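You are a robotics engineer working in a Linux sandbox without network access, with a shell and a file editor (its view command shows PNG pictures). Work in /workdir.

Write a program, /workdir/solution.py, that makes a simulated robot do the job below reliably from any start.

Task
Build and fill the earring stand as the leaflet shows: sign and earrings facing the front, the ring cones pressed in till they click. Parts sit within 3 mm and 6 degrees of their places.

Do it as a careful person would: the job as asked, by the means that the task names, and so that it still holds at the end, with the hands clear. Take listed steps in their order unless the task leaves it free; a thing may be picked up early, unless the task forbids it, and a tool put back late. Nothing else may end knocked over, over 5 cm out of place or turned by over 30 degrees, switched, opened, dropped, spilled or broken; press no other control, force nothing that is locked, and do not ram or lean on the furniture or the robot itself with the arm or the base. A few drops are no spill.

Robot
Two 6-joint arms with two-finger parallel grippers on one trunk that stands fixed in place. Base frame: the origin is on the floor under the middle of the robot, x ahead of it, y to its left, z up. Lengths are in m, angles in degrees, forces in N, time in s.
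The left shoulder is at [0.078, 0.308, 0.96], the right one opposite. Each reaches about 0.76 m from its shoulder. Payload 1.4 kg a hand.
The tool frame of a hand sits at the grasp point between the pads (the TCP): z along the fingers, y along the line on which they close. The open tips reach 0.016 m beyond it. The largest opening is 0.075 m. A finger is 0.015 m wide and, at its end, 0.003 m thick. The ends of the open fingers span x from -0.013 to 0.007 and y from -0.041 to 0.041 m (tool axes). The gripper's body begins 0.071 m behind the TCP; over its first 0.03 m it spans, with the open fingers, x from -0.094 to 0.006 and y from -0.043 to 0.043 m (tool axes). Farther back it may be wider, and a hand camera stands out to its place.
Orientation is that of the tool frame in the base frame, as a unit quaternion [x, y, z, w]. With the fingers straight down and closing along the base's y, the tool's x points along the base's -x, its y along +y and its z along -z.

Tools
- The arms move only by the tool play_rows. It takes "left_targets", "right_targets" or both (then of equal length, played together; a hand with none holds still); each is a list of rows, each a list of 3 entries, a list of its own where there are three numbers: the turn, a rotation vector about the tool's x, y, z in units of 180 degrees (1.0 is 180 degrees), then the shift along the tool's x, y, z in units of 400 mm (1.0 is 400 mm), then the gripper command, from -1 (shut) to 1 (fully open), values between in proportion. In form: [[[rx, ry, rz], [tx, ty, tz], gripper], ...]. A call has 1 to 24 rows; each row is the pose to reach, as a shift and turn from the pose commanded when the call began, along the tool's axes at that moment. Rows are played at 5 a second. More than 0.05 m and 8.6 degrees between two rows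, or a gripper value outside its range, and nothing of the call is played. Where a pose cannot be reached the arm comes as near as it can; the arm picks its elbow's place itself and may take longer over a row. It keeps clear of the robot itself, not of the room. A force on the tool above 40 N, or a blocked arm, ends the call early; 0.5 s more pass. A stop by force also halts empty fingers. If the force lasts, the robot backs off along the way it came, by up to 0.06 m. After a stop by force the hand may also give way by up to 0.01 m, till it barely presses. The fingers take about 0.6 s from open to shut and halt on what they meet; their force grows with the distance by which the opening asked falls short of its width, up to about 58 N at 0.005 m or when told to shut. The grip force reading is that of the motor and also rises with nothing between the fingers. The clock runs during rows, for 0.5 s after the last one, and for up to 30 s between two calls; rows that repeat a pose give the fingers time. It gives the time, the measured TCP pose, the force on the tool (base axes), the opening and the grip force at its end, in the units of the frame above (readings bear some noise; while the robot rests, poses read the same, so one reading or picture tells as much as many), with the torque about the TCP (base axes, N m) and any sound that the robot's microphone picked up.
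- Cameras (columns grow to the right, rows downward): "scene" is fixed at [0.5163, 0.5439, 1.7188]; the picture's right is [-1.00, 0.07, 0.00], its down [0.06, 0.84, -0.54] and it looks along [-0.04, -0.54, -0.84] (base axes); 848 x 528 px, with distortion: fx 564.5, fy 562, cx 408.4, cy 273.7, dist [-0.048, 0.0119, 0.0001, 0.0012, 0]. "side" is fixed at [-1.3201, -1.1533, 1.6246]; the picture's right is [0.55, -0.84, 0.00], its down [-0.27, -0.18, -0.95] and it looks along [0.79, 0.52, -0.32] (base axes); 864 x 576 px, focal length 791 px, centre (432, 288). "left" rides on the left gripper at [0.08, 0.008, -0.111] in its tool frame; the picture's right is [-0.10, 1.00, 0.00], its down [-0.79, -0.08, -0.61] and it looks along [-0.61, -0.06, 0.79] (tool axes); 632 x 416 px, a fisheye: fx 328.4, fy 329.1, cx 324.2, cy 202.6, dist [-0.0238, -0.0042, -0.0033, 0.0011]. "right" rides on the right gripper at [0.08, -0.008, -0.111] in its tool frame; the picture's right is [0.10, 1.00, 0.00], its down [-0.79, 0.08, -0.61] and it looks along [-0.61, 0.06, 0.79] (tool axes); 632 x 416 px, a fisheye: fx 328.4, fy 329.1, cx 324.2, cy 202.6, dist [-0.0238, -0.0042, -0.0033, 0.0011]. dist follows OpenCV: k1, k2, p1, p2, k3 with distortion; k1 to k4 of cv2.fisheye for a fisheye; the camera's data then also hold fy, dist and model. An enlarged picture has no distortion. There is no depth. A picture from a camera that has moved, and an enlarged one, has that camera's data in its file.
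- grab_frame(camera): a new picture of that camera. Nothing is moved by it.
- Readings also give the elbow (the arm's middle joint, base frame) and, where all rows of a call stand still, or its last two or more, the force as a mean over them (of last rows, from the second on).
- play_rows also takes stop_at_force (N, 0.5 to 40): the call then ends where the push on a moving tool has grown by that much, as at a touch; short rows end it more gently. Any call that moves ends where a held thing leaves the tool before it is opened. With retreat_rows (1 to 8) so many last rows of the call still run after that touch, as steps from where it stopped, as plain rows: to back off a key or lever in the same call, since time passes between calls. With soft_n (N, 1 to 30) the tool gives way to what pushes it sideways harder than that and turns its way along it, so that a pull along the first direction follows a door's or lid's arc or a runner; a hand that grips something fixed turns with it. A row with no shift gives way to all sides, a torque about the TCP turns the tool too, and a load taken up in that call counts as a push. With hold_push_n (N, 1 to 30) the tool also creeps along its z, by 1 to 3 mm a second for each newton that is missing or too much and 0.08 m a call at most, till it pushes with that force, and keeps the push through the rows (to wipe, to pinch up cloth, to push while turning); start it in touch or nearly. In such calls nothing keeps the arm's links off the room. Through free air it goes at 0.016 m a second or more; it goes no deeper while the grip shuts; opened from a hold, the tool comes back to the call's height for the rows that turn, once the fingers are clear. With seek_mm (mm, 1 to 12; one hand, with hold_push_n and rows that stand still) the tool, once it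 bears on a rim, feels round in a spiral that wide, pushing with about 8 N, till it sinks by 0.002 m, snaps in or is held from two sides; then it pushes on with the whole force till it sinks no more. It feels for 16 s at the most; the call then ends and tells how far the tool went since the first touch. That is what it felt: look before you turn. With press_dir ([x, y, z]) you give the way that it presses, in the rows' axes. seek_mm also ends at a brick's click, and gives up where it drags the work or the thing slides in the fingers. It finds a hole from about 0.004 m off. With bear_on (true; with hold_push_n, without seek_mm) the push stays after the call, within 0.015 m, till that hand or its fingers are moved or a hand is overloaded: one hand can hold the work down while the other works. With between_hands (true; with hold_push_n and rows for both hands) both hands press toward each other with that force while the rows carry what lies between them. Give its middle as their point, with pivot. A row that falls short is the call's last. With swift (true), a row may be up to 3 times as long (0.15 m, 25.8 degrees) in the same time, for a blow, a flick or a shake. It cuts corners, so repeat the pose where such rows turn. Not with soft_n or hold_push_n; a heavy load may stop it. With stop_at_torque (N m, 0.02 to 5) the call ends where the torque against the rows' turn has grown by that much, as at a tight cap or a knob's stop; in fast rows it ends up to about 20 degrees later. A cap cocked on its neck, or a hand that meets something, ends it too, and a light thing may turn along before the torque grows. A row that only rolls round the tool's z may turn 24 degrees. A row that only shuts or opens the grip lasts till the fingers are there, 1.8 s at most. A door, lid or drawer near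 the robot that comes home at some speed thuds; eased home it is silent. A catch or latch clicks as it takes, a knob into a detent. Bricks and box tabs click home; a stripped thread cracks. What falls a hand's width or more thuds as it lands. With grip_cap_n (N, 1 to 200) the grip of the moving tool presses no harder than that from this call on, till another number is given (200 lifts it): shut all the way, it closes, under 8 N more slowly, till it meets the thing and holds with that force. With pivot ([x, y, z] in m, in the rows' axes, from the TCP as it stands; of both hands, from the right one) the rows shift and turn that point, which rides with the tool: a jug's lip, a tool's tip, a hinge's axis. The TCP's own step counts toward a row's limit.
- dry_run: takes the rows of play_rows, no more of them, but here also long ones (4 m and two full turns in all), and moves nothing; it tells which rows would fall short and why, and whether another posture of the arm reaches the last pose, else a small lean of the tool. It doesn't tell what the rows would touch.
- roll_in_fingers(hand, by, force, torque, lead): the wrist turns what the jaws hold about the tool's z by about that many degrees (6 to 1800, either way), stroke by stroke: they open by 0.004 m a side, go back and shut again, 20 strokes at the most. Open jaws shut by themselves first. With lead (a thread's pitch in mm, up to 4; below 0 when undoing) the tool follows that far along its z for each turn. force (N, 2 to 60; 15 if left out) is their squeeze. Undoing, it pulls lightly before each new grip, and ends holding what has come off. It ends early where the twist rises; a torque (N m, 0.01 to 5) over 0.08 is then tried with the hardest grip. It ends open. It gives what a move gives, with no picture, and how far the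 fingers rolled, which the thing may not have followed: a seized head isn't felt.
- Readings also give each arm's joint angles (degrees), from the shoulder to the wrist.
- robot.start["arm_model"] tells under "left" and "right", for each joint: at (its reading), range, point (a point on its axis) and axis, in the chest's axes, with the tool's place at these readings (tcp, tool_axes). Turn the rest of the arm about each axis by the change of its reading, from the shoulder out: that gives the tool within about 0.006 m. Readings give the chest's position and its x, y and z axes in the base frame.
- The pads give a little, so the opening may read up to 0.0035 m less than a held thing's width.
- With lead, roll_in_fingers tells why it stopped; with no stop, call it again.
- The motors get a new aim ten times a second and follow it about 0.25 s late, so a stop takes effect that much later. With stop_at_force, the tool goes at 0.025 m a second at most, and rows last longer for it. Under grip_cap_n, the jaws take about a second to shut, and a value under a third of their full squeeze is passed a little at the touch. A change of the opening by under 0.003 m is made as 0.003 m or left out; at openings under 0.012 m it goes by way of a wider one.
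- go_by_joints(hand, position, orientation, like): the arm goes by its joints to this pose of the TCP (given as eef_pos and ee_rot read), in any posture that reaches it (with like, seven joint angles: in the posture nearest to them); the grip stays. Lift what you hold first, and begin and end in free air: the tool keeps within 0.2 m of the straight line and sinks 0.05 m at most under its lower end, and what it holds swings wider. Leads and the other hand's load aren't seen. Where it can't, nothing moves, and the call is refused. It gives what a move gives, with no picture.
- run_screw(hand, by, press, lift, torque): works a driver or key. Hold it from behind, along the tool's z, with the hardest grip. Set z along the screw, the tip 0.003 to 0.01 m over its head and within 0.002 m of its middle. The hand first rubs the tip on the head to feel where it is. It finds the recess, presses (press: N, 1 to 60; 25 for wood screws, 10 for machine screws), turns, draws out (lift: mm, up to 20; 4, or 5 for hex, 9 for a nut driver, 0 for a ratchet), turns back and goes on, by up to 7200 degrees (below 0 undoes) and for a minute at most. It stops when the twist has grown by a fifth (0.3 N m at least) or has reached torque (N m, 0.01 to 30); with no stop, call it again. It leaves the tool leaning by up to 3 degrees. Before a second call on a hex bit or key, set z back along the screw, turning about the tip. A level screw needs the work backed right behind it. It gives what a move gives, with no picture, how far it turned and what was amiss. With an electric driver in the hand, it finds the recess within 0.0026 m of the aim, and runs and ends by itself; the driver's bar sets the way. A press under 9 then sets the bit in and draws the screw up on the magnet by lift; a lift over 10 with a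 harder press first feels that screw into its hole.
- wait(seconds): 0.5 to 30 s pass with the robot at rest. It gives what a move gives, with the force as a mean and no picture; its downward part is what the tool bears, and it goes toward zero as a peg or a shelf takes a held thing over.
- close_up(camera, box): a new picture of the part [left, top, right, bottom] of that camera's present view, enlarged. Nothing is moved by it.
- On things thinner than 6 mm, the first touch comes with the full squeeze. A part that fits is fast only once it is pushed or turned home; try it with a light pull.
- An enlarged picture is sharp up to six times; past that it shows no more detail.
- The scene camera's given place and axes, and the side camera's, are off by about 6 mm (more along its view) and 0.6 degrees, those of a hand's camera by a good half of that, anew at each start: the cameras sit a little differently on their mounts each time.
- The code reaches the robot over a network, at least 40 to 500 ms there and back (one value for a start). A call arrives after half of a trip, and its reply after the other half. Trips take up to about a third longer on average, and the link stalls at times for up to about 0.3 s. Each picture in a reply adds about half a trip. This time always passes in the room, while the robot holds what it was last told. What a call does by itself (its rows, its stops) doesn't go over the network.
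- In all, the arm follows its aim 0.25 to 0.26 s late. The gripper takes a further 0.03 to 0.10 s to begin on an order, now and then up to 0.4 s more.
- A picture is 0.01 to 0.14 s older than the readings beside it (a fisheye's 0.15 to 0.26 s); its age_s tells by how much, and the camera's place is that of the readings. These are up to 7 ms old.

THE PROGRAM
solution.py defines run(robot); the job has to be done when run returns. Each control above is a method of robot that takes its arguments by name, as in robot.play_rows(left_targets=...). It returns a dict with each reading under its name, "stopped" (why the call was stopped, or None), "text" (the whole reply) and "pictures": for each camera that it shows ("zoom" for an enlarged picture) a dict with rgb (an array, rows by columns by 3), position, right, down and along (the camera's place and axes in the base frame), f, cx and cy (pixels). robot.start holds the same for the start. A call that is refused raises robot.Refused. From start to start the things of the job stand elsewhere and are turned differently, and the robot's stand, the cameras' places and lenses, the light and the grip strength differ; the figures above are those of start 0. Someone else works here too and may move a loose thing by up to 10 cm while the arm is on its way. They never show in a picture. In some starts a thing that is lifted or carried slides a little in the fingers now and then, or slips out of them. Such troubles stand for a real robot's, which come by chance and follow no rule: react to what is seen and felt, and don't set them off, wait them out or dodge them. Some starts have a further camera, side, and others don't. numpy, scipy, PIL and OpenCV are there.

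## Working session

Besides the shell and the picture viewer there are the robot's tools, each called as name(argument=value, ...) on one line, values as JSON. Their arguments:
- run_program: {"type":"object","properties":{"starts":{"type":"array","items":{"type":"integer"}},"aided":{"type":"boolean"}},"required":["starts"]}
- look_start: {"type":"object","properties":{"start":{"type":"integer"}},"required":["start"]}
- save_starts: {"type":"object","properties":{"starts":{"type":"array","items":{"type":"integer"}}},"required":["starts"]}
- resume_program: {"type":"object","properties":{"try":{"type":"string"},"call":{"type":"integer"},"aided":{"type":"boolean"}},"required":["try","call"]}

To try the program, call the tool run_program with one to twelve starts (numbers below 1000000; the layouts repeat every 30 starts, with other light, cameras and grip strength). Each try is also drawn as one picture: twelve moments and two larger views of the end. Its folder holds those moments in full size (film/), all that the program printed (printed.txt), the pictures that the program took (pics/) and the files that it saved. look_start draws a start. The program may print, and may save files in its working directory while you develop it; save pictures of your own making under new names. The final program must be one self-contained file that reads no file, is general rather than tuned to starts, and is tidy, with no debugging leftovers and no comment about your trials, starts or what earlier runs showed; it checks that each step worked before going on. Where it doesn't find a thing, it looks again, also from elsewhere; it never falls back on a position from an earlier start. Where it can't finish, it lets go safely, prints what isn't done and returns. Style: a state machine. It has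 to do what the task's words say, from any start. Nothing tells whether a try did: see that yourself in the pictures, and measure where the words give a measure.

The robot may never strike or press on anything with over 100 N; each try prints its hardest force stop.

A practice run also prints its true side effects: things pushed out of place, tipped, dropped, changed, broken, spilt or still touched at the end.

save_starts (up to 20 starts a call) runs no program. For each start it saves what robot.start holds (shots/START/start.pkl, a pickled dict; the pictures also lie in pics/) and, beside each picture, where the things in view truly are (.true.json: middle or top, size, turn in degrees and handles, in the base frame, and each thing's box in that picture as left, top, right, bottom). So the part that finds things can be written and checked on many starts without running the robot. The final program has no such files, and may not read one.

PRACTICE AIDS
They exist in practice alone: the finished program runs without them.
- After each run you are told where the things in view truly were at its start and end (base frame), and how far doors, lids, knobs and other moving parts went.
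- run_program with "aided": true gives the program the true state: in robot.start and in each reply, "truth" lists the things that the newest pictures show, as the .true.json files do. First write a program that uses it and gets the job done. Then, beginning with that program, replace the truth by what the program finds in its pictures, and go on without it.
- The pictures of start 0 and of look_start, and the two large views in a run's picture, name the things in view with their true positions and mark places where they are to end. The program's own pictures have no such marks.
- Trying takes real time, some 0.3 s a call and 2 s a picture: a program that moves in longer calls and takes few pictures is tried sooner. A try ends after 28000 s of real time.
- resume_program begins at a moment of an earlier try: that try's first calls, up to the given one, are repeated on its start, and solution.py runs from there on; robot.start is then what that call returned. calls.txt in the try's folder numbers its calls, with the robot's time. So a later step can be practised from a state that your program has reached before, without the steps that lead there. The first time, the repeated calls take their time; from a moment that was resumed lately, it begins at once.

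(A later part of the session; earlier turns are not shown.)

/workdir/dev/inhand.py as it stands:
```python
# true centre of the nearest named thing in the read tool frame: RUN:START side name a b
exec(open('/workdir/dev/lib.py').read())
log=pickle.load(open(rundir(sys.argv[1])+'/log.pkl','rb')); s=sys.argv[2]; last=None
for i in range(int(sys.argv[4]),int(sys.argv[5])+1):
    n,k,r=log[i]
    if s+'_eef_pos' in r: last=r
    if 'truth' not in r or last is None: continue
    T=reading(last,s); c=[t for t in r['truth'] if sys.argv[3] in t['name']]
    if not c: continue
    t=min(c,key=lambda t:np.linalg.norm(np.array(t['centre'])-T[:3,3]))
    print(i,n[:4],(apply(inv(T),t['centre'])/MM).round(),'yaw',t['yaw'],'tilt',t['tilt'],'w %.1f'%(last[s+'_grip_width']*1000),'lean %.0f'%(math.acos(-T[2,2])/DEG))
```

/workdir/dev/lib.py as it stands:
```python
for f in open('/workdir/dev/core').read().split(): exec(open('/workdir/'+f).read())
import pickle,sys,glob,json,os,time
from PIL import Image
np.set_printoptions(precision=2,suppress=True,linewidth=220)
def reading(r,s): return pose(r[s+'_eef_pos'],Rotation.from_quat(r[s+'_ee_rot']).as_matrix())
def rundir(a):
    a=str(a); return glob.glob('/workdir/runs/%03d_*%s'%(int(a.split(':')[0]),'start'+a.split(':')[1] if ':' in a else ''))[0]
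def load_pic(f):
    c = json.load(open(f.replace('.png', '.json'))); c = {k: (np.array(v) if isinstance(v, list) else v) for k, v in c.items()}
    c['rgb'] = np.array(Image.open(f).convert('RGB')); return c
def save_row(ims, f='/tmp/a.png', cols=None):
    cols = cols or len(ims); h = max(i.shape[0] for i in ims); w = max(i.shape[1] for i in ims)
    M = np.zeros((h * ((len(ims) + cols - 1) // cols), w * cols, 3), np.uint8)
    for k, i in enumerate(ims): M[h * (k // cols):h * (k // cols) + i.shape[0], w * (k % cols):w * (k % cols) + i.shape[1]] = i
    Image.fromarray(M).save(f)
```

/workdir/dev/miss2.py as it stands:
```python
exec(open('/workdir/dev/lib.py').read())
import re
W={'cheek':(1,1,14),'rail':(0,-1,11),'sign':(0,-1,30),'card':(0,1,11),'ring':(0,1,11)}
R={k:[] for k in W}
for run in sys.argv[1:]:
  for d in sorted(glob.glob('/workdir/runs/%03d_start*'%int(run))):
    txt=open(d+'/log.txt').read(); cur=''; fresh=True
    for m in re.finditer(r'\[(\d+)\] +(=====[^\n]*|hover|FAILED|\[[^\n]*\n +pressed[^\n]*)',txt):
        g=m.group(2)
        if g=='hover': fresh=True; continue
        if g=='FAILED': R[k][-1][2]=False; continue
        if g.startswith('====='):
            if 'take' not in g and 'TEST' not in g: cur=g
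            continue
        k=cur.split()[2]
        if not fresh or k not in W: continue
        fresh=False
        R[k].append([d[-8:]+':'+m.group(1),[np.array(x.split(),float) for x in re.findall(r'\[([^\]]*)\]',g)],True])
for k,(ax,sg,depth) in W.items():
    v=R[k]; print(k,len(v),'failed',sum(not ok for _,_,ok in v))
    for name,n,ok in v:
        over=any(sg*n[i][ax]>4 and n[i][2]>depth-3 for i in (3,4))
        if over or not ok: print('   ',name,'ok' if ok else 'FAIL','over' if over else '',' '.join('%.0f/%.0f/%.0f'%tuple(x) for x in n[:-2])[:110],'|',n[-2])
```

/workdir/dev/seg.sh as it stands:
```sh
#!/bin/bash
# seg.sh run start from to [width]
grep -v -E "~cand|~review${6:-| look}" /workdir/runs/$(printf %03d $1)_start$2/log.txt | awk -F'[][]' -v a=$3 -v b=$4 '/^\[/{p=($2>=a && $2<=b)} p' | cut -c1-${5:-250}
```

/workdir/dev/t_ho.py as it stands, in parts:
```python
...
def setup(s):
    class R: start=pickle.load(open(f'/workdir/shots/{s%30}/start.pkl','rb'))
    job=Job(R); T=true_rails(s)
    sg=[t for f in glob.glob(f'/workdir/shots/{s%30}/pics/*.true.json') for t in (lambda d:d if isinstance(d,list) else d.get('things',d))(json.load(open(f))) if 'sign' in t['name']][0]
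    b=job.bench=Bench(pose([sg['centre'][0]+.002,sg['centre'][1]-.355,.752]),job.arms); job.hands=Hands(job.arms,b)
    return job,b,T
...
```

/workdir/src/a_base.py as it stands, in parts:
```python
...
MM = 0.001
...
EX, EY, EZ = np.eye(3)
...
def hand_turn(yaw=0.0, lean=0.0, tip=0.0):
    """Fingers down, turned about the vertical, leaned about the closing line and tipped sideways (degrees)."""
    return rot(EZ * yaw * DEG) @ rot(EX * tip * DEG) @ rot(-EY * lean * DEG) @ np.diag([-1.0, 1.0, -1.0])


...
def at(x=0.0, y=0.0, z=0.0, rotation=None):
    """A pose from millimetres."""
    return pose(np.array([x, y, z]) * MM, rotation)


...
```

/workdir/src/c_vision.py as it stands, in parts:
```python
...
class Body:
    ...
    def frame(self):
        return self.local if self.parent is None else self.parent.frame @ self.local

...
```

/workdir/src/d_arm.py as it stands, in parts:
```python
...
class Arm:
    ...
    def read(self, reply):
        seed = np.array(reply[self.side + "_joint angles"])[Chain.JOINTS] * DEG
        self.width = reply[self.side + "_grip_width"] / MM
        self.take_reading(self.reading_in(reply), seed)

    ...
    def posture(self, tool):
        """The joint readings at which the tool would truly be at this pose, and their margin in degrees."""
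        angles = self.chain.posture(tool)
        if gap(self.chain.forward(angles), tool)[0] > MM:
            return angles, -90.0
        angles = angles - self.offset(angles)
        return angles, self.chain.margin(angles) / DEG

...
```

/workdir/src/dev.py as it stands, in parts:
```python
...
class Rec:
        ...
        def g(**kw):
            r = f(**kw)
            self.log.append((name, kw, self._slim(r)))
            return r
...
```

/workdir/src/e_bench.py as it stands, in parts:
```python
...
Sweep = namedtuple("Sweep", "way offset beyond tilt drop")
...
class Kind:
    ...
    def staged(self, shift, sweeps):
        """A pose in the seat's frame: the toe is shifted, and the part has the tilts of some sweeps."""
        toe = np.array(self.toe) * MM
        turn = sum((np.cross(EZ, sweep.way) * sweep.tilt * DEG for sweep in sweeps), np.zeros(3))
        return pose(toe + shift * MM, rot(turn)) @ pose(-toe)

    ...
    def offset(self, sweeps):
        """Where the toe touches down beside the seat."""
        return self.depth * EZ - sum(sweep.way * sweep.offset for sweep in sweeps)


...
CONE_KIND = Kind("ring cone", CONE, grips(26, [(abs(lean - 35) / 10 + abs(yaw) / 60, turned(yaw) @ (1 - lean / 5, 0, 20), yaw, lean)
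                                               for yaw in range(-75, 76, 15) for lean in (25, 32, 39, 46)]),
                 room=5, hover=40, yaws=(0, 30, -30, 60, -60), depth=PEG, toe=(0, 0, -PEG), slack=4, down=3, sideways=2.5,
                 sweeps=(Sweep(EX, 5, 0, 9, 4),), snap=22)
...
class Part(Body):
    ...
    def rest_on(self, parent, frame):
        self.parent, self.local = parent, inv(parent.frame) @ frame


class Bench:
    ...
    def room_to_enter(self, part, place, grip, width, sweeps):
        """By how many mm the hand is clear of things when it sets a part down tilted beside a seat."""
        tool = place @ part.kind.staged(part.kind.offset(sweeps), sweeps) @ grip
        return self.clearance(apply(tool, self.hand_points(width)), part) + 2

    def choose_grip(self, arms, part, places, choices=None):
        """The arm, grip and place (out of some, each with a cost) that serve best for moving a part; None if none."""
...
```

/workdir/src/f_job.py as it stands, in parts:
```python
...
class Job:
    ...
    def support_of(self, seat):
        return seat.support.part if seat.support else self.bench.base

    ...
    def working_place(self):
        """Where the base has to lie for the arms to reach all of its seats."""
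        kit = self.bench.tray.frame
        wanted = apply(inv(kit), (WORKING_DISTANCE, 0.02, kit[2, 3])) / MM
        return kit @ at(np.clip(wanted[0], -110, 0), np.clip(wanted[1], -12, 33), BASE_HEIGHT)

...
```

```bash
cd /workdir && dev/seg.sh 31 134 700 830 200 | sed -E 's/ +/ /g; s/\[ /[/g' | head -70; python3 dev/inhand.py 31:134 right "red earring" 712 790 | awk 'NR%2==0' | head -40
```

```text
[704] hover [-0.6 -0.3 -0.6] [-0.1 0.2 -0.1]
[715] [-3.2 0.7 11.4] [-2.7 0.5 11.5] [0.6 0.2 10.1] [0.9 -0.2 7. ] [0.8 0. 0.8] [1. -0.1 0.7]
 pressed [0.7 -0.3 0.3] [-0.1 -0.2 0.7]
[720] sits blue card of the bottom row [0.8 -0.2 0.6] [-0. 0.3 0.1]
[720] ===== fit_in card right [0.77 0. -0.64] [390.5 141.6 793.5] [-4. 0. 41.]
[727] hover [1.8 -0.1 0.9] [0.1 0.1 0.4]
[729] grip 43.4 [0.4 -1.1 -0.9] [0. -0. 0.5]
[731] lifted [1.5 -0.2 9.8] [0.2 -0.5 0.2]
[740] ~hand 54.09 [1. 0. 12.] [-0. -3. 0.] 0.54/119 ev 16
[740] TROUBLE the card has slid in the fingers [0. 0. 0.] [0. 0. 0.]
[746] hover [-1.2 -1.5 0.3] [-0.2 1. 0.3]
[749] hover [0.1 -0.9 -2.6] [-0.1 0.5 0.2]
[754] [-3.5 -0.1 10.9] [-1.7 -0.9 11.2] [-0.9 -1.2 11. ] [4.5 -0.7 10.4]
 pressed MISSED [4.5 -0.7 10.4] [0. 0. 0.]
[754] FAILED [0. 0. 0.] [0. 0. 0.]
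[761] hover [-0.7 0.9 2.4] [0.1 0.5 -0. ]
[766] [-3.5 0.6 10.6] [-2.4 -0.1 10.5] [-0.4 -0.7 10.4] [4.7 -1.8 8.9]
 pressed MISSED [4.7 -1.8 8.9] [0. 0. 0.]
[766] FAILED [0. 0. 0.] [0. 0. 0.]
[773] hover [-0. 0.1 0.8] [-0.2 0.9 -0. ]
[778] [-1.1 0.7 10.5] [0.6 0.2 9.9] [1.8 -0. 10. ] [6.7 -1.9 8.8]
 pressed MISSED [6.7 -1.9 8.8] [0. 0. 0.]
[778] FAILED [0. 0. 0.] [0. 0. 0.]
[785] hover [-1.1 -0.9 0.1] [0.1 0.1 0.5]
[798] ~hand 57.56 [-3. -0. 30.] [-0. 24. 0.] 0.42/163 ev 1
[798] TROUBLE the card has slid in the fingers [0. 0. 0.] [0. 0. 0.]
[798] TROUBLE the card sits badly in the hand [0. 0. 0.] [0. 0. 0.]
[825] TROUBLE the card sits badly in the hand [0. 0. 0.] [0. 0. 0.]
713 play [-33.   1.  18.] yaw -90.0 tilt 4 w 43.4 lean 45
715 clos [-33.   1.  18.] yaw -90.0 tilt 4 w 43.4 lean 45
717 play [-33.   1.  19.] yaw -90.0 tilt 4 w 53.6 lean 45
719 grab [-13.   2.  41.] yaw -90.0 tilt 4 w 53.6 lean 44
721 play [162.  -9. 134.] yaw -90.0 tilt 2 w 53.6 lean 49
723 grab [78. -4. 62.] yaw -90.0 tilt 2 w 53.6 lean 50
725 play [42. -1. 34.] yaw -90.0 tilt 2 w 53.6 lean 50
727 clos [42. -1. 34.] yaw -90.0 tilt 2 w 53.6 lean 50
729 play [11. -1.  9.] yaw -90.0 tilt 2 w 43.4 lean 50
731 play [11. -0.  9.] yaw -90.0 tilt 2 w 43.4 lean 51
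733 grab [14. -0. 12.] yaw -89.0 tilt 4 w 43.4 lean 53
735 play [24.  0. 16.] yaw -87.0 tilt 9 w 43.4 lean 41
737 grab [25. -4. 20.] yaw -89.0 tilt 7 w 43.4 lean 43
739 grab [25. -4. 20.] yaw -89.0 tilt 7 w 43.4 lean 43
741 play [26. -2. 18.] yaw -88.0 tilt 8 w 43.4 lean 42
743 clos [26. -2. 18.] yaw -88.0 tilt 8 w 43.4 lean 42
745 grab [26. -2. 19.] yaw -89.0 tilt 8 w 43.4 lean 42
747 play [26. -3. 19.] yaw -89.0 tilt 7 w 43.4 lean 43
749 clos [26. -3. 19.] yaw -89.0 tilt 7 w 43.4 lean 43
751 play [25. -3. 19.] yaw -89.0 tilt 7 w 43.4 lean 43
753 play [26. -3. 18.] yaw -89.0 tilt 8 w 43.4 lean 43
755 play [26. -4. 18.] yaw -90.0 tilt 2 w 43.4 lean 53
757 grab [27. -2. 16.] yaw -89.0 tilt 10 w 43.4 lean 44
759 play [27. -3. 17.] yaw -89.0 tilt 10 w 43.4 lean 44
761 clos [27. -3. 17.] yaw -89.0 tilt 10 w 43.4 lean 44
763 play [26. -3. 18.] yaw -89.0 tilt 10 w 43.4 lean 44
765 play [27. -2. 16.] yaw -89.0 tilt 10 w 43.4 lean 44
767 play [27. -4. 16.] yaw -90.0 tilt 6 w 43.7 lean 54
769 grab [28. -2. 14.] yaw -89.0 tilt 15 w 43.7 lean 44
771 play [28. -3. 15.] yaw -89.0 tilt 12 w 43.7 lean 47
773 clos [28. -3. 15.] yaw -89.0 tilt 12 w 43.7 lean 47
775 play [27. -3. 15.] yaw -89.0 tilt 13 w 43.7 lean 48
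777 play [28. -3. 13.] yaw -89.0 tilt 14 w 43.7 lean 48
779 play [28. -5. 14.] yaw -90.0 tilt 8 w 43.7 lean 58
781 grab [30. -3. 13.] yaw -89.0 tilt 17 w 43.7 lean 48
783 play [29. -3. 12.] yaw -89.0 tilt 15 w 43.7 lean 50
785 clos [29. -3. 12.] yaw -89.0 tilt 15 w 43.7 lean 50
787 play [28. -3. 13.] yaw -89.0 tilt 16 w 43.7 lean 50
789 play [29. -3. 11.] yaw -90.0 tilt 17 w 43.7 lean 50
```

```bash
cd /workdir && python3 dev/miss2.py 28 29 31 | cut -c1-190; cat dev/e16.py dev/e15.py
```

```text
cheek 74 failed 0
    _start80:143 ok over -2/-2/14 -3/1/14 -4/5/13 -4/6/12 -4/3/8 -3/1/8 -1/0/8 2/-0/8 2/1/2 1/2/2 | [ 1.9 -0.6  1.7]
    start121:145 ok over -1/-4/16 -2/-2/15 -4/4/12 -4/4/12 -6/3/7 -5/0/7 1/1/8 3/1/6 2/-1/3 2/-0/2 | [3.4 0.6 2.5]
rail 111 failed 7
    start102:314 ok over 1/-4/10 0/-5/10 -2/-4/10 -6/-4/8 -4/-4/5 -1/-1/5 -2/3/1 -2/2/0 -2/0/0 | [-0.6  0.6  0.2]
    _start70:255 FAIL  4/-6/10 3/-5/9 -1/-5/9 -3/-5/8 -0/-7/7 -0/-4/8 -0/-0/8 -1/2/8 -1/7/8 1/4/2 2/-1/2 | [0.9 0.5 3.3]
    _start80:237 FAIL  2/-3/10 1/-4/10 -1/-5/10 -4/-4/9 -2/-1/8 0/4/7 -0/7/5 0/10/5 0/10/2 -0/8/3 -0/2/3 | [ 0.4 -0.8  3.9]
    _start80:285 ok over 3/6/10 1/5/10 -1/4/9 -4/4/9 -1/5/8 -1/3/9 -2/-2/9 -2/-9/10 -3/-10/0 -2/-8/-1 -1/-1/-1 | [ 0.2 -0.6  0.7]
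    _start80:384 ok over 2/-4/10 1/-3/10 -1/-3/10 -4/-3/10 -4/-2/5 -3/0/5 -3/4/1 -3/4/0 -3/1/-0 | [-0.7  0.8 -0. ]
    _start94:152 ok over 4/-4/11 2/-3/11 2/-4/10 -5/-5/9 -2/-3/5 -2/-0/5 -2/5/5 -2/10/1 -1/8/-0 -0/3/-0 | [0.2 0.3 0.4]
    _start96:249 ok over 4/-4/12 1/-2/11 -2/-3/11 -5/-3/11 -2/-4/10 -1/-2/11 -2/3/12 -4/9/9 -3/10/8 -4/8/6 -2/4/4 | [-1.4  2.4  3.4]
    start121:282 FAIL  2/-5/9 1/-4/9 -0/-3/9 -3/-7/4 -2/-5/4 -1/-2/5 -1/3/5 -2/10/5 -1/12/5 -1/11/3 1/4/2 | [0.3 5.4 2.6]
    start124:253 ok over 2/-5/10 1/-5/10 -1/-5/10 -5/-4/10 -4/-5/4 -3/-2/4 -3/1/4 -3/7/0 -3/5/-1 -2/-0/-1 | [-0.2  0.1  1.2]
    start124:298 ok over 3/-3/10 1/-4/10 -2/-4/9 -5/-3/9 -2/0/6 -1/2/6 -2/5/-1 -2/3/-2 -3/1/-2 | [-0.4  0.7  0.2]
    start125:300 ok over 1/-4/11 1/-4/11 -1/-3/10 -5/-4/9 -3/-7/8 -4/1/5 -3/2/5 -2/0/4 | [-0.  -1.   5.5]
    start126:264 FAIL over 4/-5/10 2/-4/10 -4/-5/10 -5/-6/9 -1/-7/8 -0/-5/8 -2/1/9 -3/6/6 -1/4/5 0/-1/3 | [ 0.8 -0.   3.7]
    start126:312 ok over 2/2/10 0/3/10 -1/3/10 -5/2/9 -5/2/4 -1/-3/3 -1/-7/-1 -1/-6/-1 -2/-4/-1 | [-0.3 -0.8  0.1]
    start127:314 FAIL  4/-4/10 2/-6/10 1/-6/10 -3/-7/9 -3/-7/8 1/-4/7 1/-1/7 1/2/7 0/6/5 1/3/2 -1/0/2 | [ 0.6 -0.4  3.6]
    start129:225 ok over 2/-3/11 1/-4/11 -4/-3/10 -5/-2/9 -1/-0/9 -0/3/9 -1/8/3 -1/5/1 -1/3/1 | [-0.5  1.4  0.7]
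    start130:268 FAIL over 2/-4/10 0/-3/10 -4/-4/9 -5/-4/9 -3/-4/9 -1/-3/9 -2/1/9 -2/7/6 -1/5/4 -0/0/3 | [0.9 0.4 3.2]
    start134:248 FAIL  4/-7/11 2/-6/10 -0/-6/10 -3/-6/9 -1/-8/9 0/-5/9 -0/-1/10 0/4/10 -0/5/6 0/3/5 1/-2/4 | [0.5 0.  3.8]
    start135:331 ok over 1/-4/10 0/-4/10 -2/-5/10 -5/-6/8 -4/-6/5 -3/-2/5 -3/0/5 -4/4/1 -3/3/0 -1/-1/-1 | [-0.7  0.4  0.1]
sign 43 failed 4
    start102:369 FAIL  2/-3/29 -5/0/24 -9/-3/18 -12/-4/17 -10/-3/17 -7/1/18 -5/7/18 -4/11/17 -4/14/17 -4/15/17 -4/17/17 -3/18/17 -3/2 | [-1.7  0.7 14.3]
    _start67:383 FAIL  5/-3/28 3/-4/28 -5/1/15 -6/-3/16 -4/-4/15 -0/2/16 -0/7/15 -0/13/14 0/14/13 0/16/14 0/18/14 0/19/14 0/21/14 0/2 | [ 0.7 -2.5 18. ]
    _start94:309 FAIL  4/-3/29 2/-4/29 -6/-0/22 -13/-3/17 -11/-4/15 -6/3/15 -5/7/15 -4/11/15 -3/14/14 -3/16/14 -3/18/14 -3/20/14 -3/2 | [-1.7  1.3 11. ]
    start132:372 FAIL  -1/2/20 -2/-3/18 -2/-3/18 -7/-2/18 -6/-3/17 -4/2/17 -3/7/17 -2/12/17 -2/14/17 -2/16/17 -2/18/16 -2/19/16 -2/21 | [-1.7 -2.7 19.1]
card 307 failed 13
    _start61:458 FAIL over -3/1/11 -2/1/11 2/0/11 5/1/11 7/2/11 7/3/10 | [ 7.8  0.8 11.1]
    _start67:716 ok over 0/0/10 0/1/10 2/-0/10 7/0/11 8/2/7 7/3/4 | [ 4.9 -0.1  1. ]
    _start67:753 FAIL over -2/1/10 -1/0/10 -0/0/10 5/0/11 8/2/10 8/4/9 | [ 7.   0.7 10.6]
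    _start81:638 FAIL  -3/0/8 -2/-0/6 -1/-0/5 -0/-0/5 4/1/4 4/1/2 | [3.5 0.2 3.2]
    _start81:656 FAIL  -4/1/11 -2/0/11 0/-0/8 2/-1/5 5/1/4 4/2/3 | [ 4.4 -0.5  3.8]
    _start81:674 FAIL  -2/0/10 -2/-0/10 1/-1/10 2/-2/6 7/0/4 7/1/4 | [ 7.3 -0.7  4.2]
    start121:844 FAIL over -3/-0/10 -2/-1/10 -1/-1/10 6/-2/10 8/-0/10 8/0/10 | [ 8.9 -0.  10.6]
    start123:734 FAIL over -3/0/11 -2/0/11 3/-0/12 5/-0/11 6/1/11 6/2/10 | [ 6.4  0.4 11.3]
    start124:693 ok over -3/0/12 -2/-0/12 -1/-0/11 5/3/12 8/4/12 10/4/10 | [ 9.  -0.7 -1.7]
    start125:565 ok over -3/0/11 -3/0/11 -2/-0/11 3/-1/11 4/1/11 1/1/2 | [ 0.7 -0.5 -0.1]
    start125:712 ok over -3/0/11 -2/-0/12 -0/-1/12 2/-1/12 4/-0/10 1/-0/0 | [ 0.1 -0.6  0.1]
    start127:698 ok over -4/0/10 -2/-1/10 -0/-0/11 6/1/10 11/4/10 11/4/9 | [ 7.8 -0.4 -0.1]
    start128:428 ok over -3/-1/12 -3/-0/13 1/-1/13 2/-0/12 5/-1/11 4/-1/4 | [ 0.2 -1.   4. ]
    start128:553 FAIL over -4/0/12 -3/-0/12 -1/-1/12 4/-1/13 6/2/12 6/3/12 | [ 6.4  1.  12.1]
    start134:754 FAIL over -4/-0/11 -2/-1/11 -1/-1/11 4/-1/10 | [ 4.5 -0.7 10.4]
    start134:766 FAIL over -4/1/11 -2/-0/10 -0/-1/10 5/-2/9 | [ 4.7 -1.8  8.9]
    start134:778 FAIL over -1/1/10 1/0/10 2/-0/10 7/-2/9 | [ 6.7 -1.9  8.8]
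    start139:654 FAIL over -5/1/11 -2/-0/11 -2/-1/11 5/-1/11 | [ 5.1 -1.2 11. ]
    start147:687 FAIL over -3/0/11 -2/-1/11 -1/-1/11 3/-1/11 6/3/8 | [6.  2.7 8.3]
ring 65 failed 7
    start126:918 FAIL  -7/1/10 -6/2/10 -5/2/9 -1/2/9 -2/-1/9 -3/-1/9 | [-0.5  2.4 10.6]
    start135:792 FAIL over -6/2/11 -5/2/10 -5/2/10 6/6/10 7/3/11 6/2/10 | [ 7.7  0.8 10.4]
    start135:810 FAIL  -6/2/10 -5/2/10 -4/2/10 -2/3/10 2/2/10 3/0/9 | [ 4.7 -2.4 10.5]
    start135:828 FAIL over -6/1/10 -5/1/10 -4/2/10 6/5/10 7/3/10 7/3/10 | [ 8.2  1.7 11.3]
    start135:846 FAIL  -5/1/10 -4/2/10 -4/1/10 2/4/10 1/1/10 1/0/10 | [ 3.7 -2.  10.9]
    start140:821 FAIL  -8/2/9 -7/3/9 2/2/9 2/3/8 1/0/8 -0/-1/8 | [0.2 0.2 7.8]
    start142:756 FAIL  -6/1/10 -4/2/10 -2/2/10 4/2/10 3/1/10 2/-0/10 | [ 3.6 -0.6 10.9]
Job.PATIENCE=5
_review=Bench.review; NREV=[0]
def review(self,sights,enough):
    NREV[0]+=1
    if NREV[0]==1: return
    t=time.process_time(); _review(self,sights,enough); dlog('review time %.0f'%(time.process_time()-t))
Bench.review=review
VAR=[('A',EX,8,1.5),('B',-EX,8,1.5),('C',EX,8,2.5),('D',-EX,8,2.5),('E',EX,12,2.0)]; DONE={}
_seat_load=Hands.seat_load
def seat_load(self,arm,seat,doubts):
    part=arm.load; kind=part.kind
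    if kind is CARD_KIND and doubts:
        if part not in DONE: k=len(DONE)%len(VAR); DONE[part]=VAR[k:]+VAR[:k]
        todo=DONE[part]
        while todo:
            name,way,tilt,down=todo.pop(0); sweeps=(Sweep(way,3.5,0,tilt,6),)
            room=self.bench.room_to_enter(part,seat(),arm.grip_pose(),arm.width,sweeps)
            margin=arm.posture(seat()@kind.staged(kind.offset(sweeps),sweeps)@arm.grip_pose())[1]
            if room<2 or margin<2: dlog('VARIANT',name,'skipped',round(room),round(margin)); continue
            kind.down=down; before=arm.grip_pose()
            try: ok=self.insert(arm,seat,doubts,sweeps)
            finally: kind.down=1.5
            dlog('VARIANT',name,ok,round(room),round(margin),(rotvec(inv(before)@arm.grip_pose())/DEG).round(1))
            if ok and not todo: return
            for z in (0,6,kind.depth+8): arm.push(raised(seat(),z),arm.grip_pose()[:3,3],2.5*EZ,4)
    _seat_load(self,arm,seat,doubts)
Hands.seat_load=seat_load
def experiment(robot):
    job=Job(robot); job.run(); dlog('END',[s.name for s in job.seats if not s.part]); dlog([c.colour for c in job.bench.cards])
Job.PATIENCE=5
_fit_in=Job.fit_in
def experiment(robot):
    todo=[[CHEEK_KIND],[CARD_KIND],[CONE_KIND],[],[],[]][int(abs(robot.start['left_eef_pos'][0])*1e4)%6]
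    def fit_in(self):
        if self.part.kind in todo:
            todo.clear()
            for self.place in self.bench.free_stock(self.part):
                if self.bench.can_set(self.arm,self.place,0):
                    dlog('===== TEST restock',self.part.name); return self.restock
            dlog('===== TEST no stock')
        return _fit_in(self)
    Job.fit_in=fit_in
    job=Job(robot); job.run(); dlog('END',[s.name for s in job.seats if not s.part]); dlog([c.colour for c in job.bench.cards])
```

```bash
cd /workdir && cat dev/t_plan.py | head -60; cat dev/lib.py | head -40; cat dev/sv.py
```

```text
# dry planning with ideal skills: seed layouts noise_mm move_mm
__name__='x'
exec(open('/workdir/dev/t_ho.py').read())
rng=np.random.default_rng(int(sys.argv[1])); noise=float(sys.argv[3]); move=float(sys.argv[4])
def goto(arm,tool): arm.angles=arm.posture(tool)[0]; arm.camera.local=tool@arm.mount
def home(arm): goto(arm,at(230, 470 if arm.side == "left" else -470, 1020, hand_turn(0, 10)))
for s in (range(30) if sys.argv[2]=='all' else map(int,sys.argv[2].split(','))):
    job,b,T=setup(s); out=[]; t=time.time()
    T=[x for i,x in enumerate(T) if all(np.linalg.norm(x[0]-y[0])>5 for y in T[:i])]
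    for r,(c,yaw,tilt) in zip(b.rails,T): put(b,r,c+np.r_[rng.normal(0,noise,2),0],yaw+rng.normal(0,noise/2),rng.choice([-90,90]) if tilt>45 else 0)
    if move:
        r=b.rails[rng.integers(3)]; was=r.local
        for _ in range(300):
            a=rng.uniform(0,7); r.local=shifted(was,rng.uniform(.3,1)*move*MM*np.array([math.cos(a),math.sin(a),0]))@at(rotation=turned(rng.normal(0,10)*(was[2,2]>.9)))
            P=apply(r.frame,RAIL.points); g=b.ground(P)
            if g is not None and abs(g-apply(r.local,RAIL.points)[:,2].min()/MM)<3 and b.clearance(raised(np.eye(4),4)[:3,3]+P,r)>1.5: break
        else: r.local=was
        out.append('moved %s'%(r.local[:2,3]/MM).round())
    def fetch():
        arm,part,g=job.arm,job.part,job.grip; room=b.room_for(arm,part,part.frame@g.frame,g.width+2*part.kind.room,0,part.frame[:3,:3]@g.up)
        if part.kind is RAIL_KIND: out.append('%s%s z%.0f y%.0f r%.0f'%(job.then.__name__[:2],arm.side[0],g.frame[2,3]/MM,g.frame[1,3]/MM,room))
        fake_hold(arm,part,g); goto(arm,raised(arm.tool,25)); return job.then
    def down(parent):
        job.part.rest_on(parent,job.place); job.arm.load=None; home(job.arm); return job.plan
    def park(): return down(b.tray)
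    def draw_base(): job.place=job.place@at(rng.normal(3,4),rng.normal(0,3),0,turned(rng.normal(0,1))); return down(b.tray)
    def fit_in():
        job.seat.part=job.part; job.plans=0; down(b.base); return job.plan if not job.seats[4].part else None
    def hand_over():
        A=job.arm; B=job.arms[1-job.arms.index(A)]; m=b.choose_meeting(A,B,job.places)
        if m is None: raise Trouble('no meeting')
        goto(A,m); _,g,_=b.choose_grip([B],job.part,job.places); fake_hold(B,job.part,g); A.load=None; home(A); out.append('HO'); return job.plan
    def give_up(): raise Trouble('GIVE UP')
    for f in (fetch,park,draw_base,fit_in,hand_over,give_up): setattr(job,f.__name__,f)
    for a in job.arms: home(a)
    st=job.plan
    try:
        while st: st=st()
    except Trouble as e: out.append('!!! '+str(e))
    print(s,' | '.join(out),'%.0fs'%(time.time()-t),flush=True)
for f in open('/workdir/dev/core').read().split(): exec(open('/workdir/'+f).read())
import pickle,sys,glob,json,os,time
from PIL import Image
np.set_printoptions(precision=2,suppress=True,linewidth=220)
def reading(r,s): return pose(r[s+'_eef_pos'],Rotation.from_quat(r[s+'_ee_rot']).as_matrix())
def rundir(a):
    a=str(a); return glob.glob('/workdir/runs/%03d_*%s'%(int(a.split(':')[0]),'start'+a.split(':')[1] if ':' in a else ''))[0]
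def load_pic(f):
    c = json.load(open(f.replace('.png', '.json'))); c = {k: (np.array(v) if isinstance(v, list) else v) for k, v in c.items()}
    c['rgb'] = np.array(Image.open(f).convert('RGB')); return c
def save_row(ims, f='/tmp/a.png', cols=None):
    cols = cols or len(ims); h = max(i.shape[0] for i in ims); w = max(i.shape[1] for i in ims)
    M = np.zeros((h * ((len(ims) + cols - 1) // cols), w * cols, 3), np.uint8)
    for k, i in enumerate(ims): M[h * (k // cols):h * (k // cols) + i.shape[0], w * (k % cols):w * (k % cols) + i.shape[1]] = i
    Image.fromarray(M).save(f)
exec(open('/workdir/dev/lib.py').read())
def load_survey(s,run=24):
    d=pickle.load(open(rundir('%d:%d'%(run,s))+'/survey.pkl','rb')); out=[]
    for (vs,cam),mount in zip(d['sights'],d['mounts']):
        views=[]
        for v in vs:
            x=View.__new__(View); vars(x).update(v); x.rgb=x.rgb.astype(np.float32); x.tone=cv2.GaussianBlur(x.rgb,(0,0),0.7)+20; views.append(x)
        out.append(Sight(views,Body(None,cam),hand_screen(inv(mount),75)))
    b=Bench(d['tray'],[]); return b,[x._replace(grey=b.grey_in(x)) for x in out]
def true_rails(s):
    T={}
    for f in glob.glob(f'/workdir/shots/{s%30}/pics/*.true.json'):
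        d=json.load(open(f))
        for t in (d if isinstance(d,list) else d.get('things',d)): T[(t['name'],tuple(np.round(t['centre'],3)))]=t
    sign=[k for k in T if 'sign' in k[0]]; o=np.array(sign[0][1])+[0.002,-0.355,0]; o[2]=0.752
    return [((np.array(k[1])-o)*1000,t['yaw'],t.get('tilt') or 0) for k,t in T.items() if 'rail' in k[0]]

def load_look(run,n):
    """A recorded look: bench and sight."""
    d=rundir(run); L=pickle.load(open(d+'/look%03d.pkl'%n,'rb')); log=pickle.load(open(d+'/log.pkl','rb'))
    k=sum(len(r['pictures']) for _,_,r in log[1:L['call']+1]); files=sorted(f for f in glob.glob(d+'/pics/*.png') if not os.path.basename(f).startswith('000'))
    views=[View(load_pic(f)) for f in files[k-len(L['views']):k]]
    b=Bench(L['tray'],[]); pool=[b.base,b.sign]+b.cheeks+b.cones+b.cards+b.rails
    for name,frame,colour,held in L['parts']:
        p=next(p for p in pool if p.name==name); pool.remove(p); p.rest_on(b.tray,frame); p.colour=colour
    b.lost=pool
    s=Sight(views,Body(None,L['camera']),hand_screen(inv(L['mount']),L['width']))
    return b,s
```

```bash
cd /workdir && cat dev/t_ho.py | head -30; cat > dev/t_tilt.py <<'EOF'
# room and joint margins for tilted entries of cones and cards on the full stand
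__name__='x'
exec(open('/workdir/dev/t_ho.py').read())
for s in map(int,sys.argv[1].split(',')):
    job,b,T=setup(s); b.lost.clear()
    b.base.rest_on(b.tray,job.working_place() if b.base.frame[0,3]>job.working_place()[0,3]+.02 else b.base.frame)
    for a in job.arms:
        tool=at(230, 470 if a.side == "left" else -470, 1020, hand_turn(0, 10)); a.angles=a.posture(tool)[0]; a.camera.local=tool@a.mount
    for seat in job.seats:
        part=next(p for p in b.kit if p.kind is seat.kind and all(x.part is not p for x in job.seats))
        place=job.support_of(seat).frame@seat.local
        if seat.kind.name in sys.argv[2]:
            ch=b.choose_grip(job.arms,part,[(0,place)]); arm,g,_=ch
            out=[]
            for way,nm in ((EX,'+x'),(-EX,'-x'),(EY,'+y'),(-EY,'-y'))[:4 if seat.kind is CONE_KIND else 1]:
                for tilt in (9,14,19):
                    sw=(Sweep(way,4,0,tilt,4),); k=part.kind
                    out.append('%s%d:%.0f/%.0f'%(nm,tilt,b.room_to_enter(part,place,g.frame,g.width,sw),arm.posture(place@k.staged(k.offset(sw)+5*EZ,sw)@g.frame)[1]))
            print(s,seat.name[:14],arm.side[0],g.frame[:3,2].round(2),'z%.0f'%(g.frame[2,3]/MM),' '.join(out))
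        part.rest_on(job.support_of(seat),place); seat.part=part
EOF
python3 dev/t_tilt.py 0,2,5,4 "ring cone"
```

```text
exec(open('/workdir/dev/sv.py').read())
Hands.note=lambda *a:None; Bench.note=lambda *a:None
def setup(s):
    class R: start=pickle.load(open(f'/workdir/shots/{s%30}/start.pkl','rb'))
    job=Job(R); T=true_rails(s)
    sg=[t for f in glob.glob(f'/workdir/shots/{s%30}/pics/*.true.json') for t in (lambda d:d if isinstance(d,list) else d.get('things',d))(json.load(open(f))) if 'sign' in t['name']][0]
    b=job.bench=Bench(pose([sg['centre'][0]+.002,sg['centre'][1]-.355,.752]),job.arms); job.hands=Hands(job.arms,b)
    return job,b,T
def put(b,rail,c,yaw,roll):
    rail.rest_on(b.tray,b.tray.frame@at(*c,turned(yaw+90)@turned(roll,EY))@pose(-np.mean(RAIL.bounds,0)))
    if rail in b.lost: b.lost.remove(rail)
def fake_hold(arm,part,grip):
    arm.angles=arm.posture(part.frame@grip.frame)[0]; arm.camera.local=part.frame@grip.frame@arm.mount; arm.width=grip.width-1; arm.hold(part,grip.frame)
def show(t): return '%s z%s'%((t[:3,3]/MM).round(),t[:3,2].round(2))
if __name__=='__main__':
  for s in (10,18,21,29):
    for roll in (90,-90):
        job,b,T=setup(s); b.base.rest_on(b.tray,job.working_place())
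        for seat,ch in zip(job.seats,b.cheeks): ch.rest_on(b.base,b.base.frame@seat.local)
        c,yaw,_=[t for t in T if t[2]>45][0]; rail=b.rails[0]; put(b,rail,c,yaw,roll)
        places=[(0,b.base.frame@job.seats[4].local)]; t0=time.time()
        st=job.begin(rail,places,job.fit_in)
        if not st: print(s,roll,'no grip'); continue
        A=job.arm; B=job.arms[1-job.arms.index(A)]; t1=time.time()
        print(s,roll,A.side,'grip',(job.grip.frame[:3,3]/MM).round(),'pick',show(rail.frame@job.grip.frame),'margin %.0f'%A.posture(rail.frame@job.grip.frame)[1],'%.1fs'%(t1-t0))
        fake_hold(A,rail,job.grip); m=b.choose_meeting(A,B,places)
        if m is None: print('    no meeting'); continue
        A.camera.local=m@A.mount; _,g,_=b.choose_grip([B],rail,places); tb=rail.frame@g.frame
        print('    A',show(m),(A.posture(m)[0]/DEG).round(),'B',show(tb),(B.posture(tb)[0]/DEG).round(),(g.frame[:3,3]/MM).round(),'clear %.0f'%b.clearance(apply(tb,b.hand_points(28)),rail,60,B),'%.1fs'%(time.time()-t1))
0 right ring con l [ 0.36 -0.62 -0.69] z20 +x9:7/18 +x14:1/17 +x19:1/16 -x9:15/21 -x14:14/21 -x19:12/22 +y9:16/21 +y14:15/22 +y19:14/23 -y9:16/17 -y14:15/16 -y19:13/15
0 left ring cone l [ 0.44  0.44 -0.78] z20 +x9:5/15 +x14:1/14 +x19:1/13 -x9:15/16 -x14:13/12 -x19:12/9 +y9:15/19 +y14:14/20 +y19:13/21 -y9:14/15 -y14:13/13 -y19:12/10
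2 right ring con l [ 0.44  0.44 -0.78] z20 +x9:10/11 +x14:7/10 +x19:3/8 -x9:11/8 -x14:13/5 -x19:12/1 +y9:11/15 +y14:12/16 +y19:13/18 -y9:11/10 -y14:10/5 -y19:9/-5
2 left ring cone l [ 0.36  0.62 -0.69] z20 +x9:7/17 +x14:1/17 +x19:1/16 -x9:15/6 -x14:14/2 -x19:12/-3 +y9:16/18 +y14:15/21 +y19:13/23 -y9:16/5 -y14:15/-0 -y19:14/-5
5 right ring con l [ 0.36 -0.62 -0.69] z20 +x9:7/15 +x14:1/14 +x19:1/13 -x9:15/18 -x14:14/18 -x19:12/19 +y9:16/18 +y14:15/19 +y19:14/20 -y9:16/14 -y14:15/13 -y19:13/11
5 left ring cone l [ 0.44  0.44 -0.78] z20 +x9:5/12 +x14:1/11 +x19:1/10 -x9:15/10 -x14:13/6 -x19:12/2 +y9:15/16 +y14:14/17 +y19:13/19 -y9:14/11 -y14:13/8 -y19:12/0
4 right ring con l [ 0.36 -0.62 -0.69] z20 +x9:7/16 +x14:1/15 +x19:1/14 -x9:15/19 -x14:14/19 -x19:12/20 +y9:16/19 +y14:15/20 +y19:7/21 -y9:16/15 -y14:15/14 -y19:13/12
4 left ring cone l [ 0.44  0.44 -0.78] z20 +x9:5/13 +x14:1/12 +x19:1/10 -x9:15/13 -x14:13/9 -x19:12/6 +y9:15/17 +y14:14/18 +y19:13/19 -y9:14/12 -y14:13/10 -y19:12/5
```

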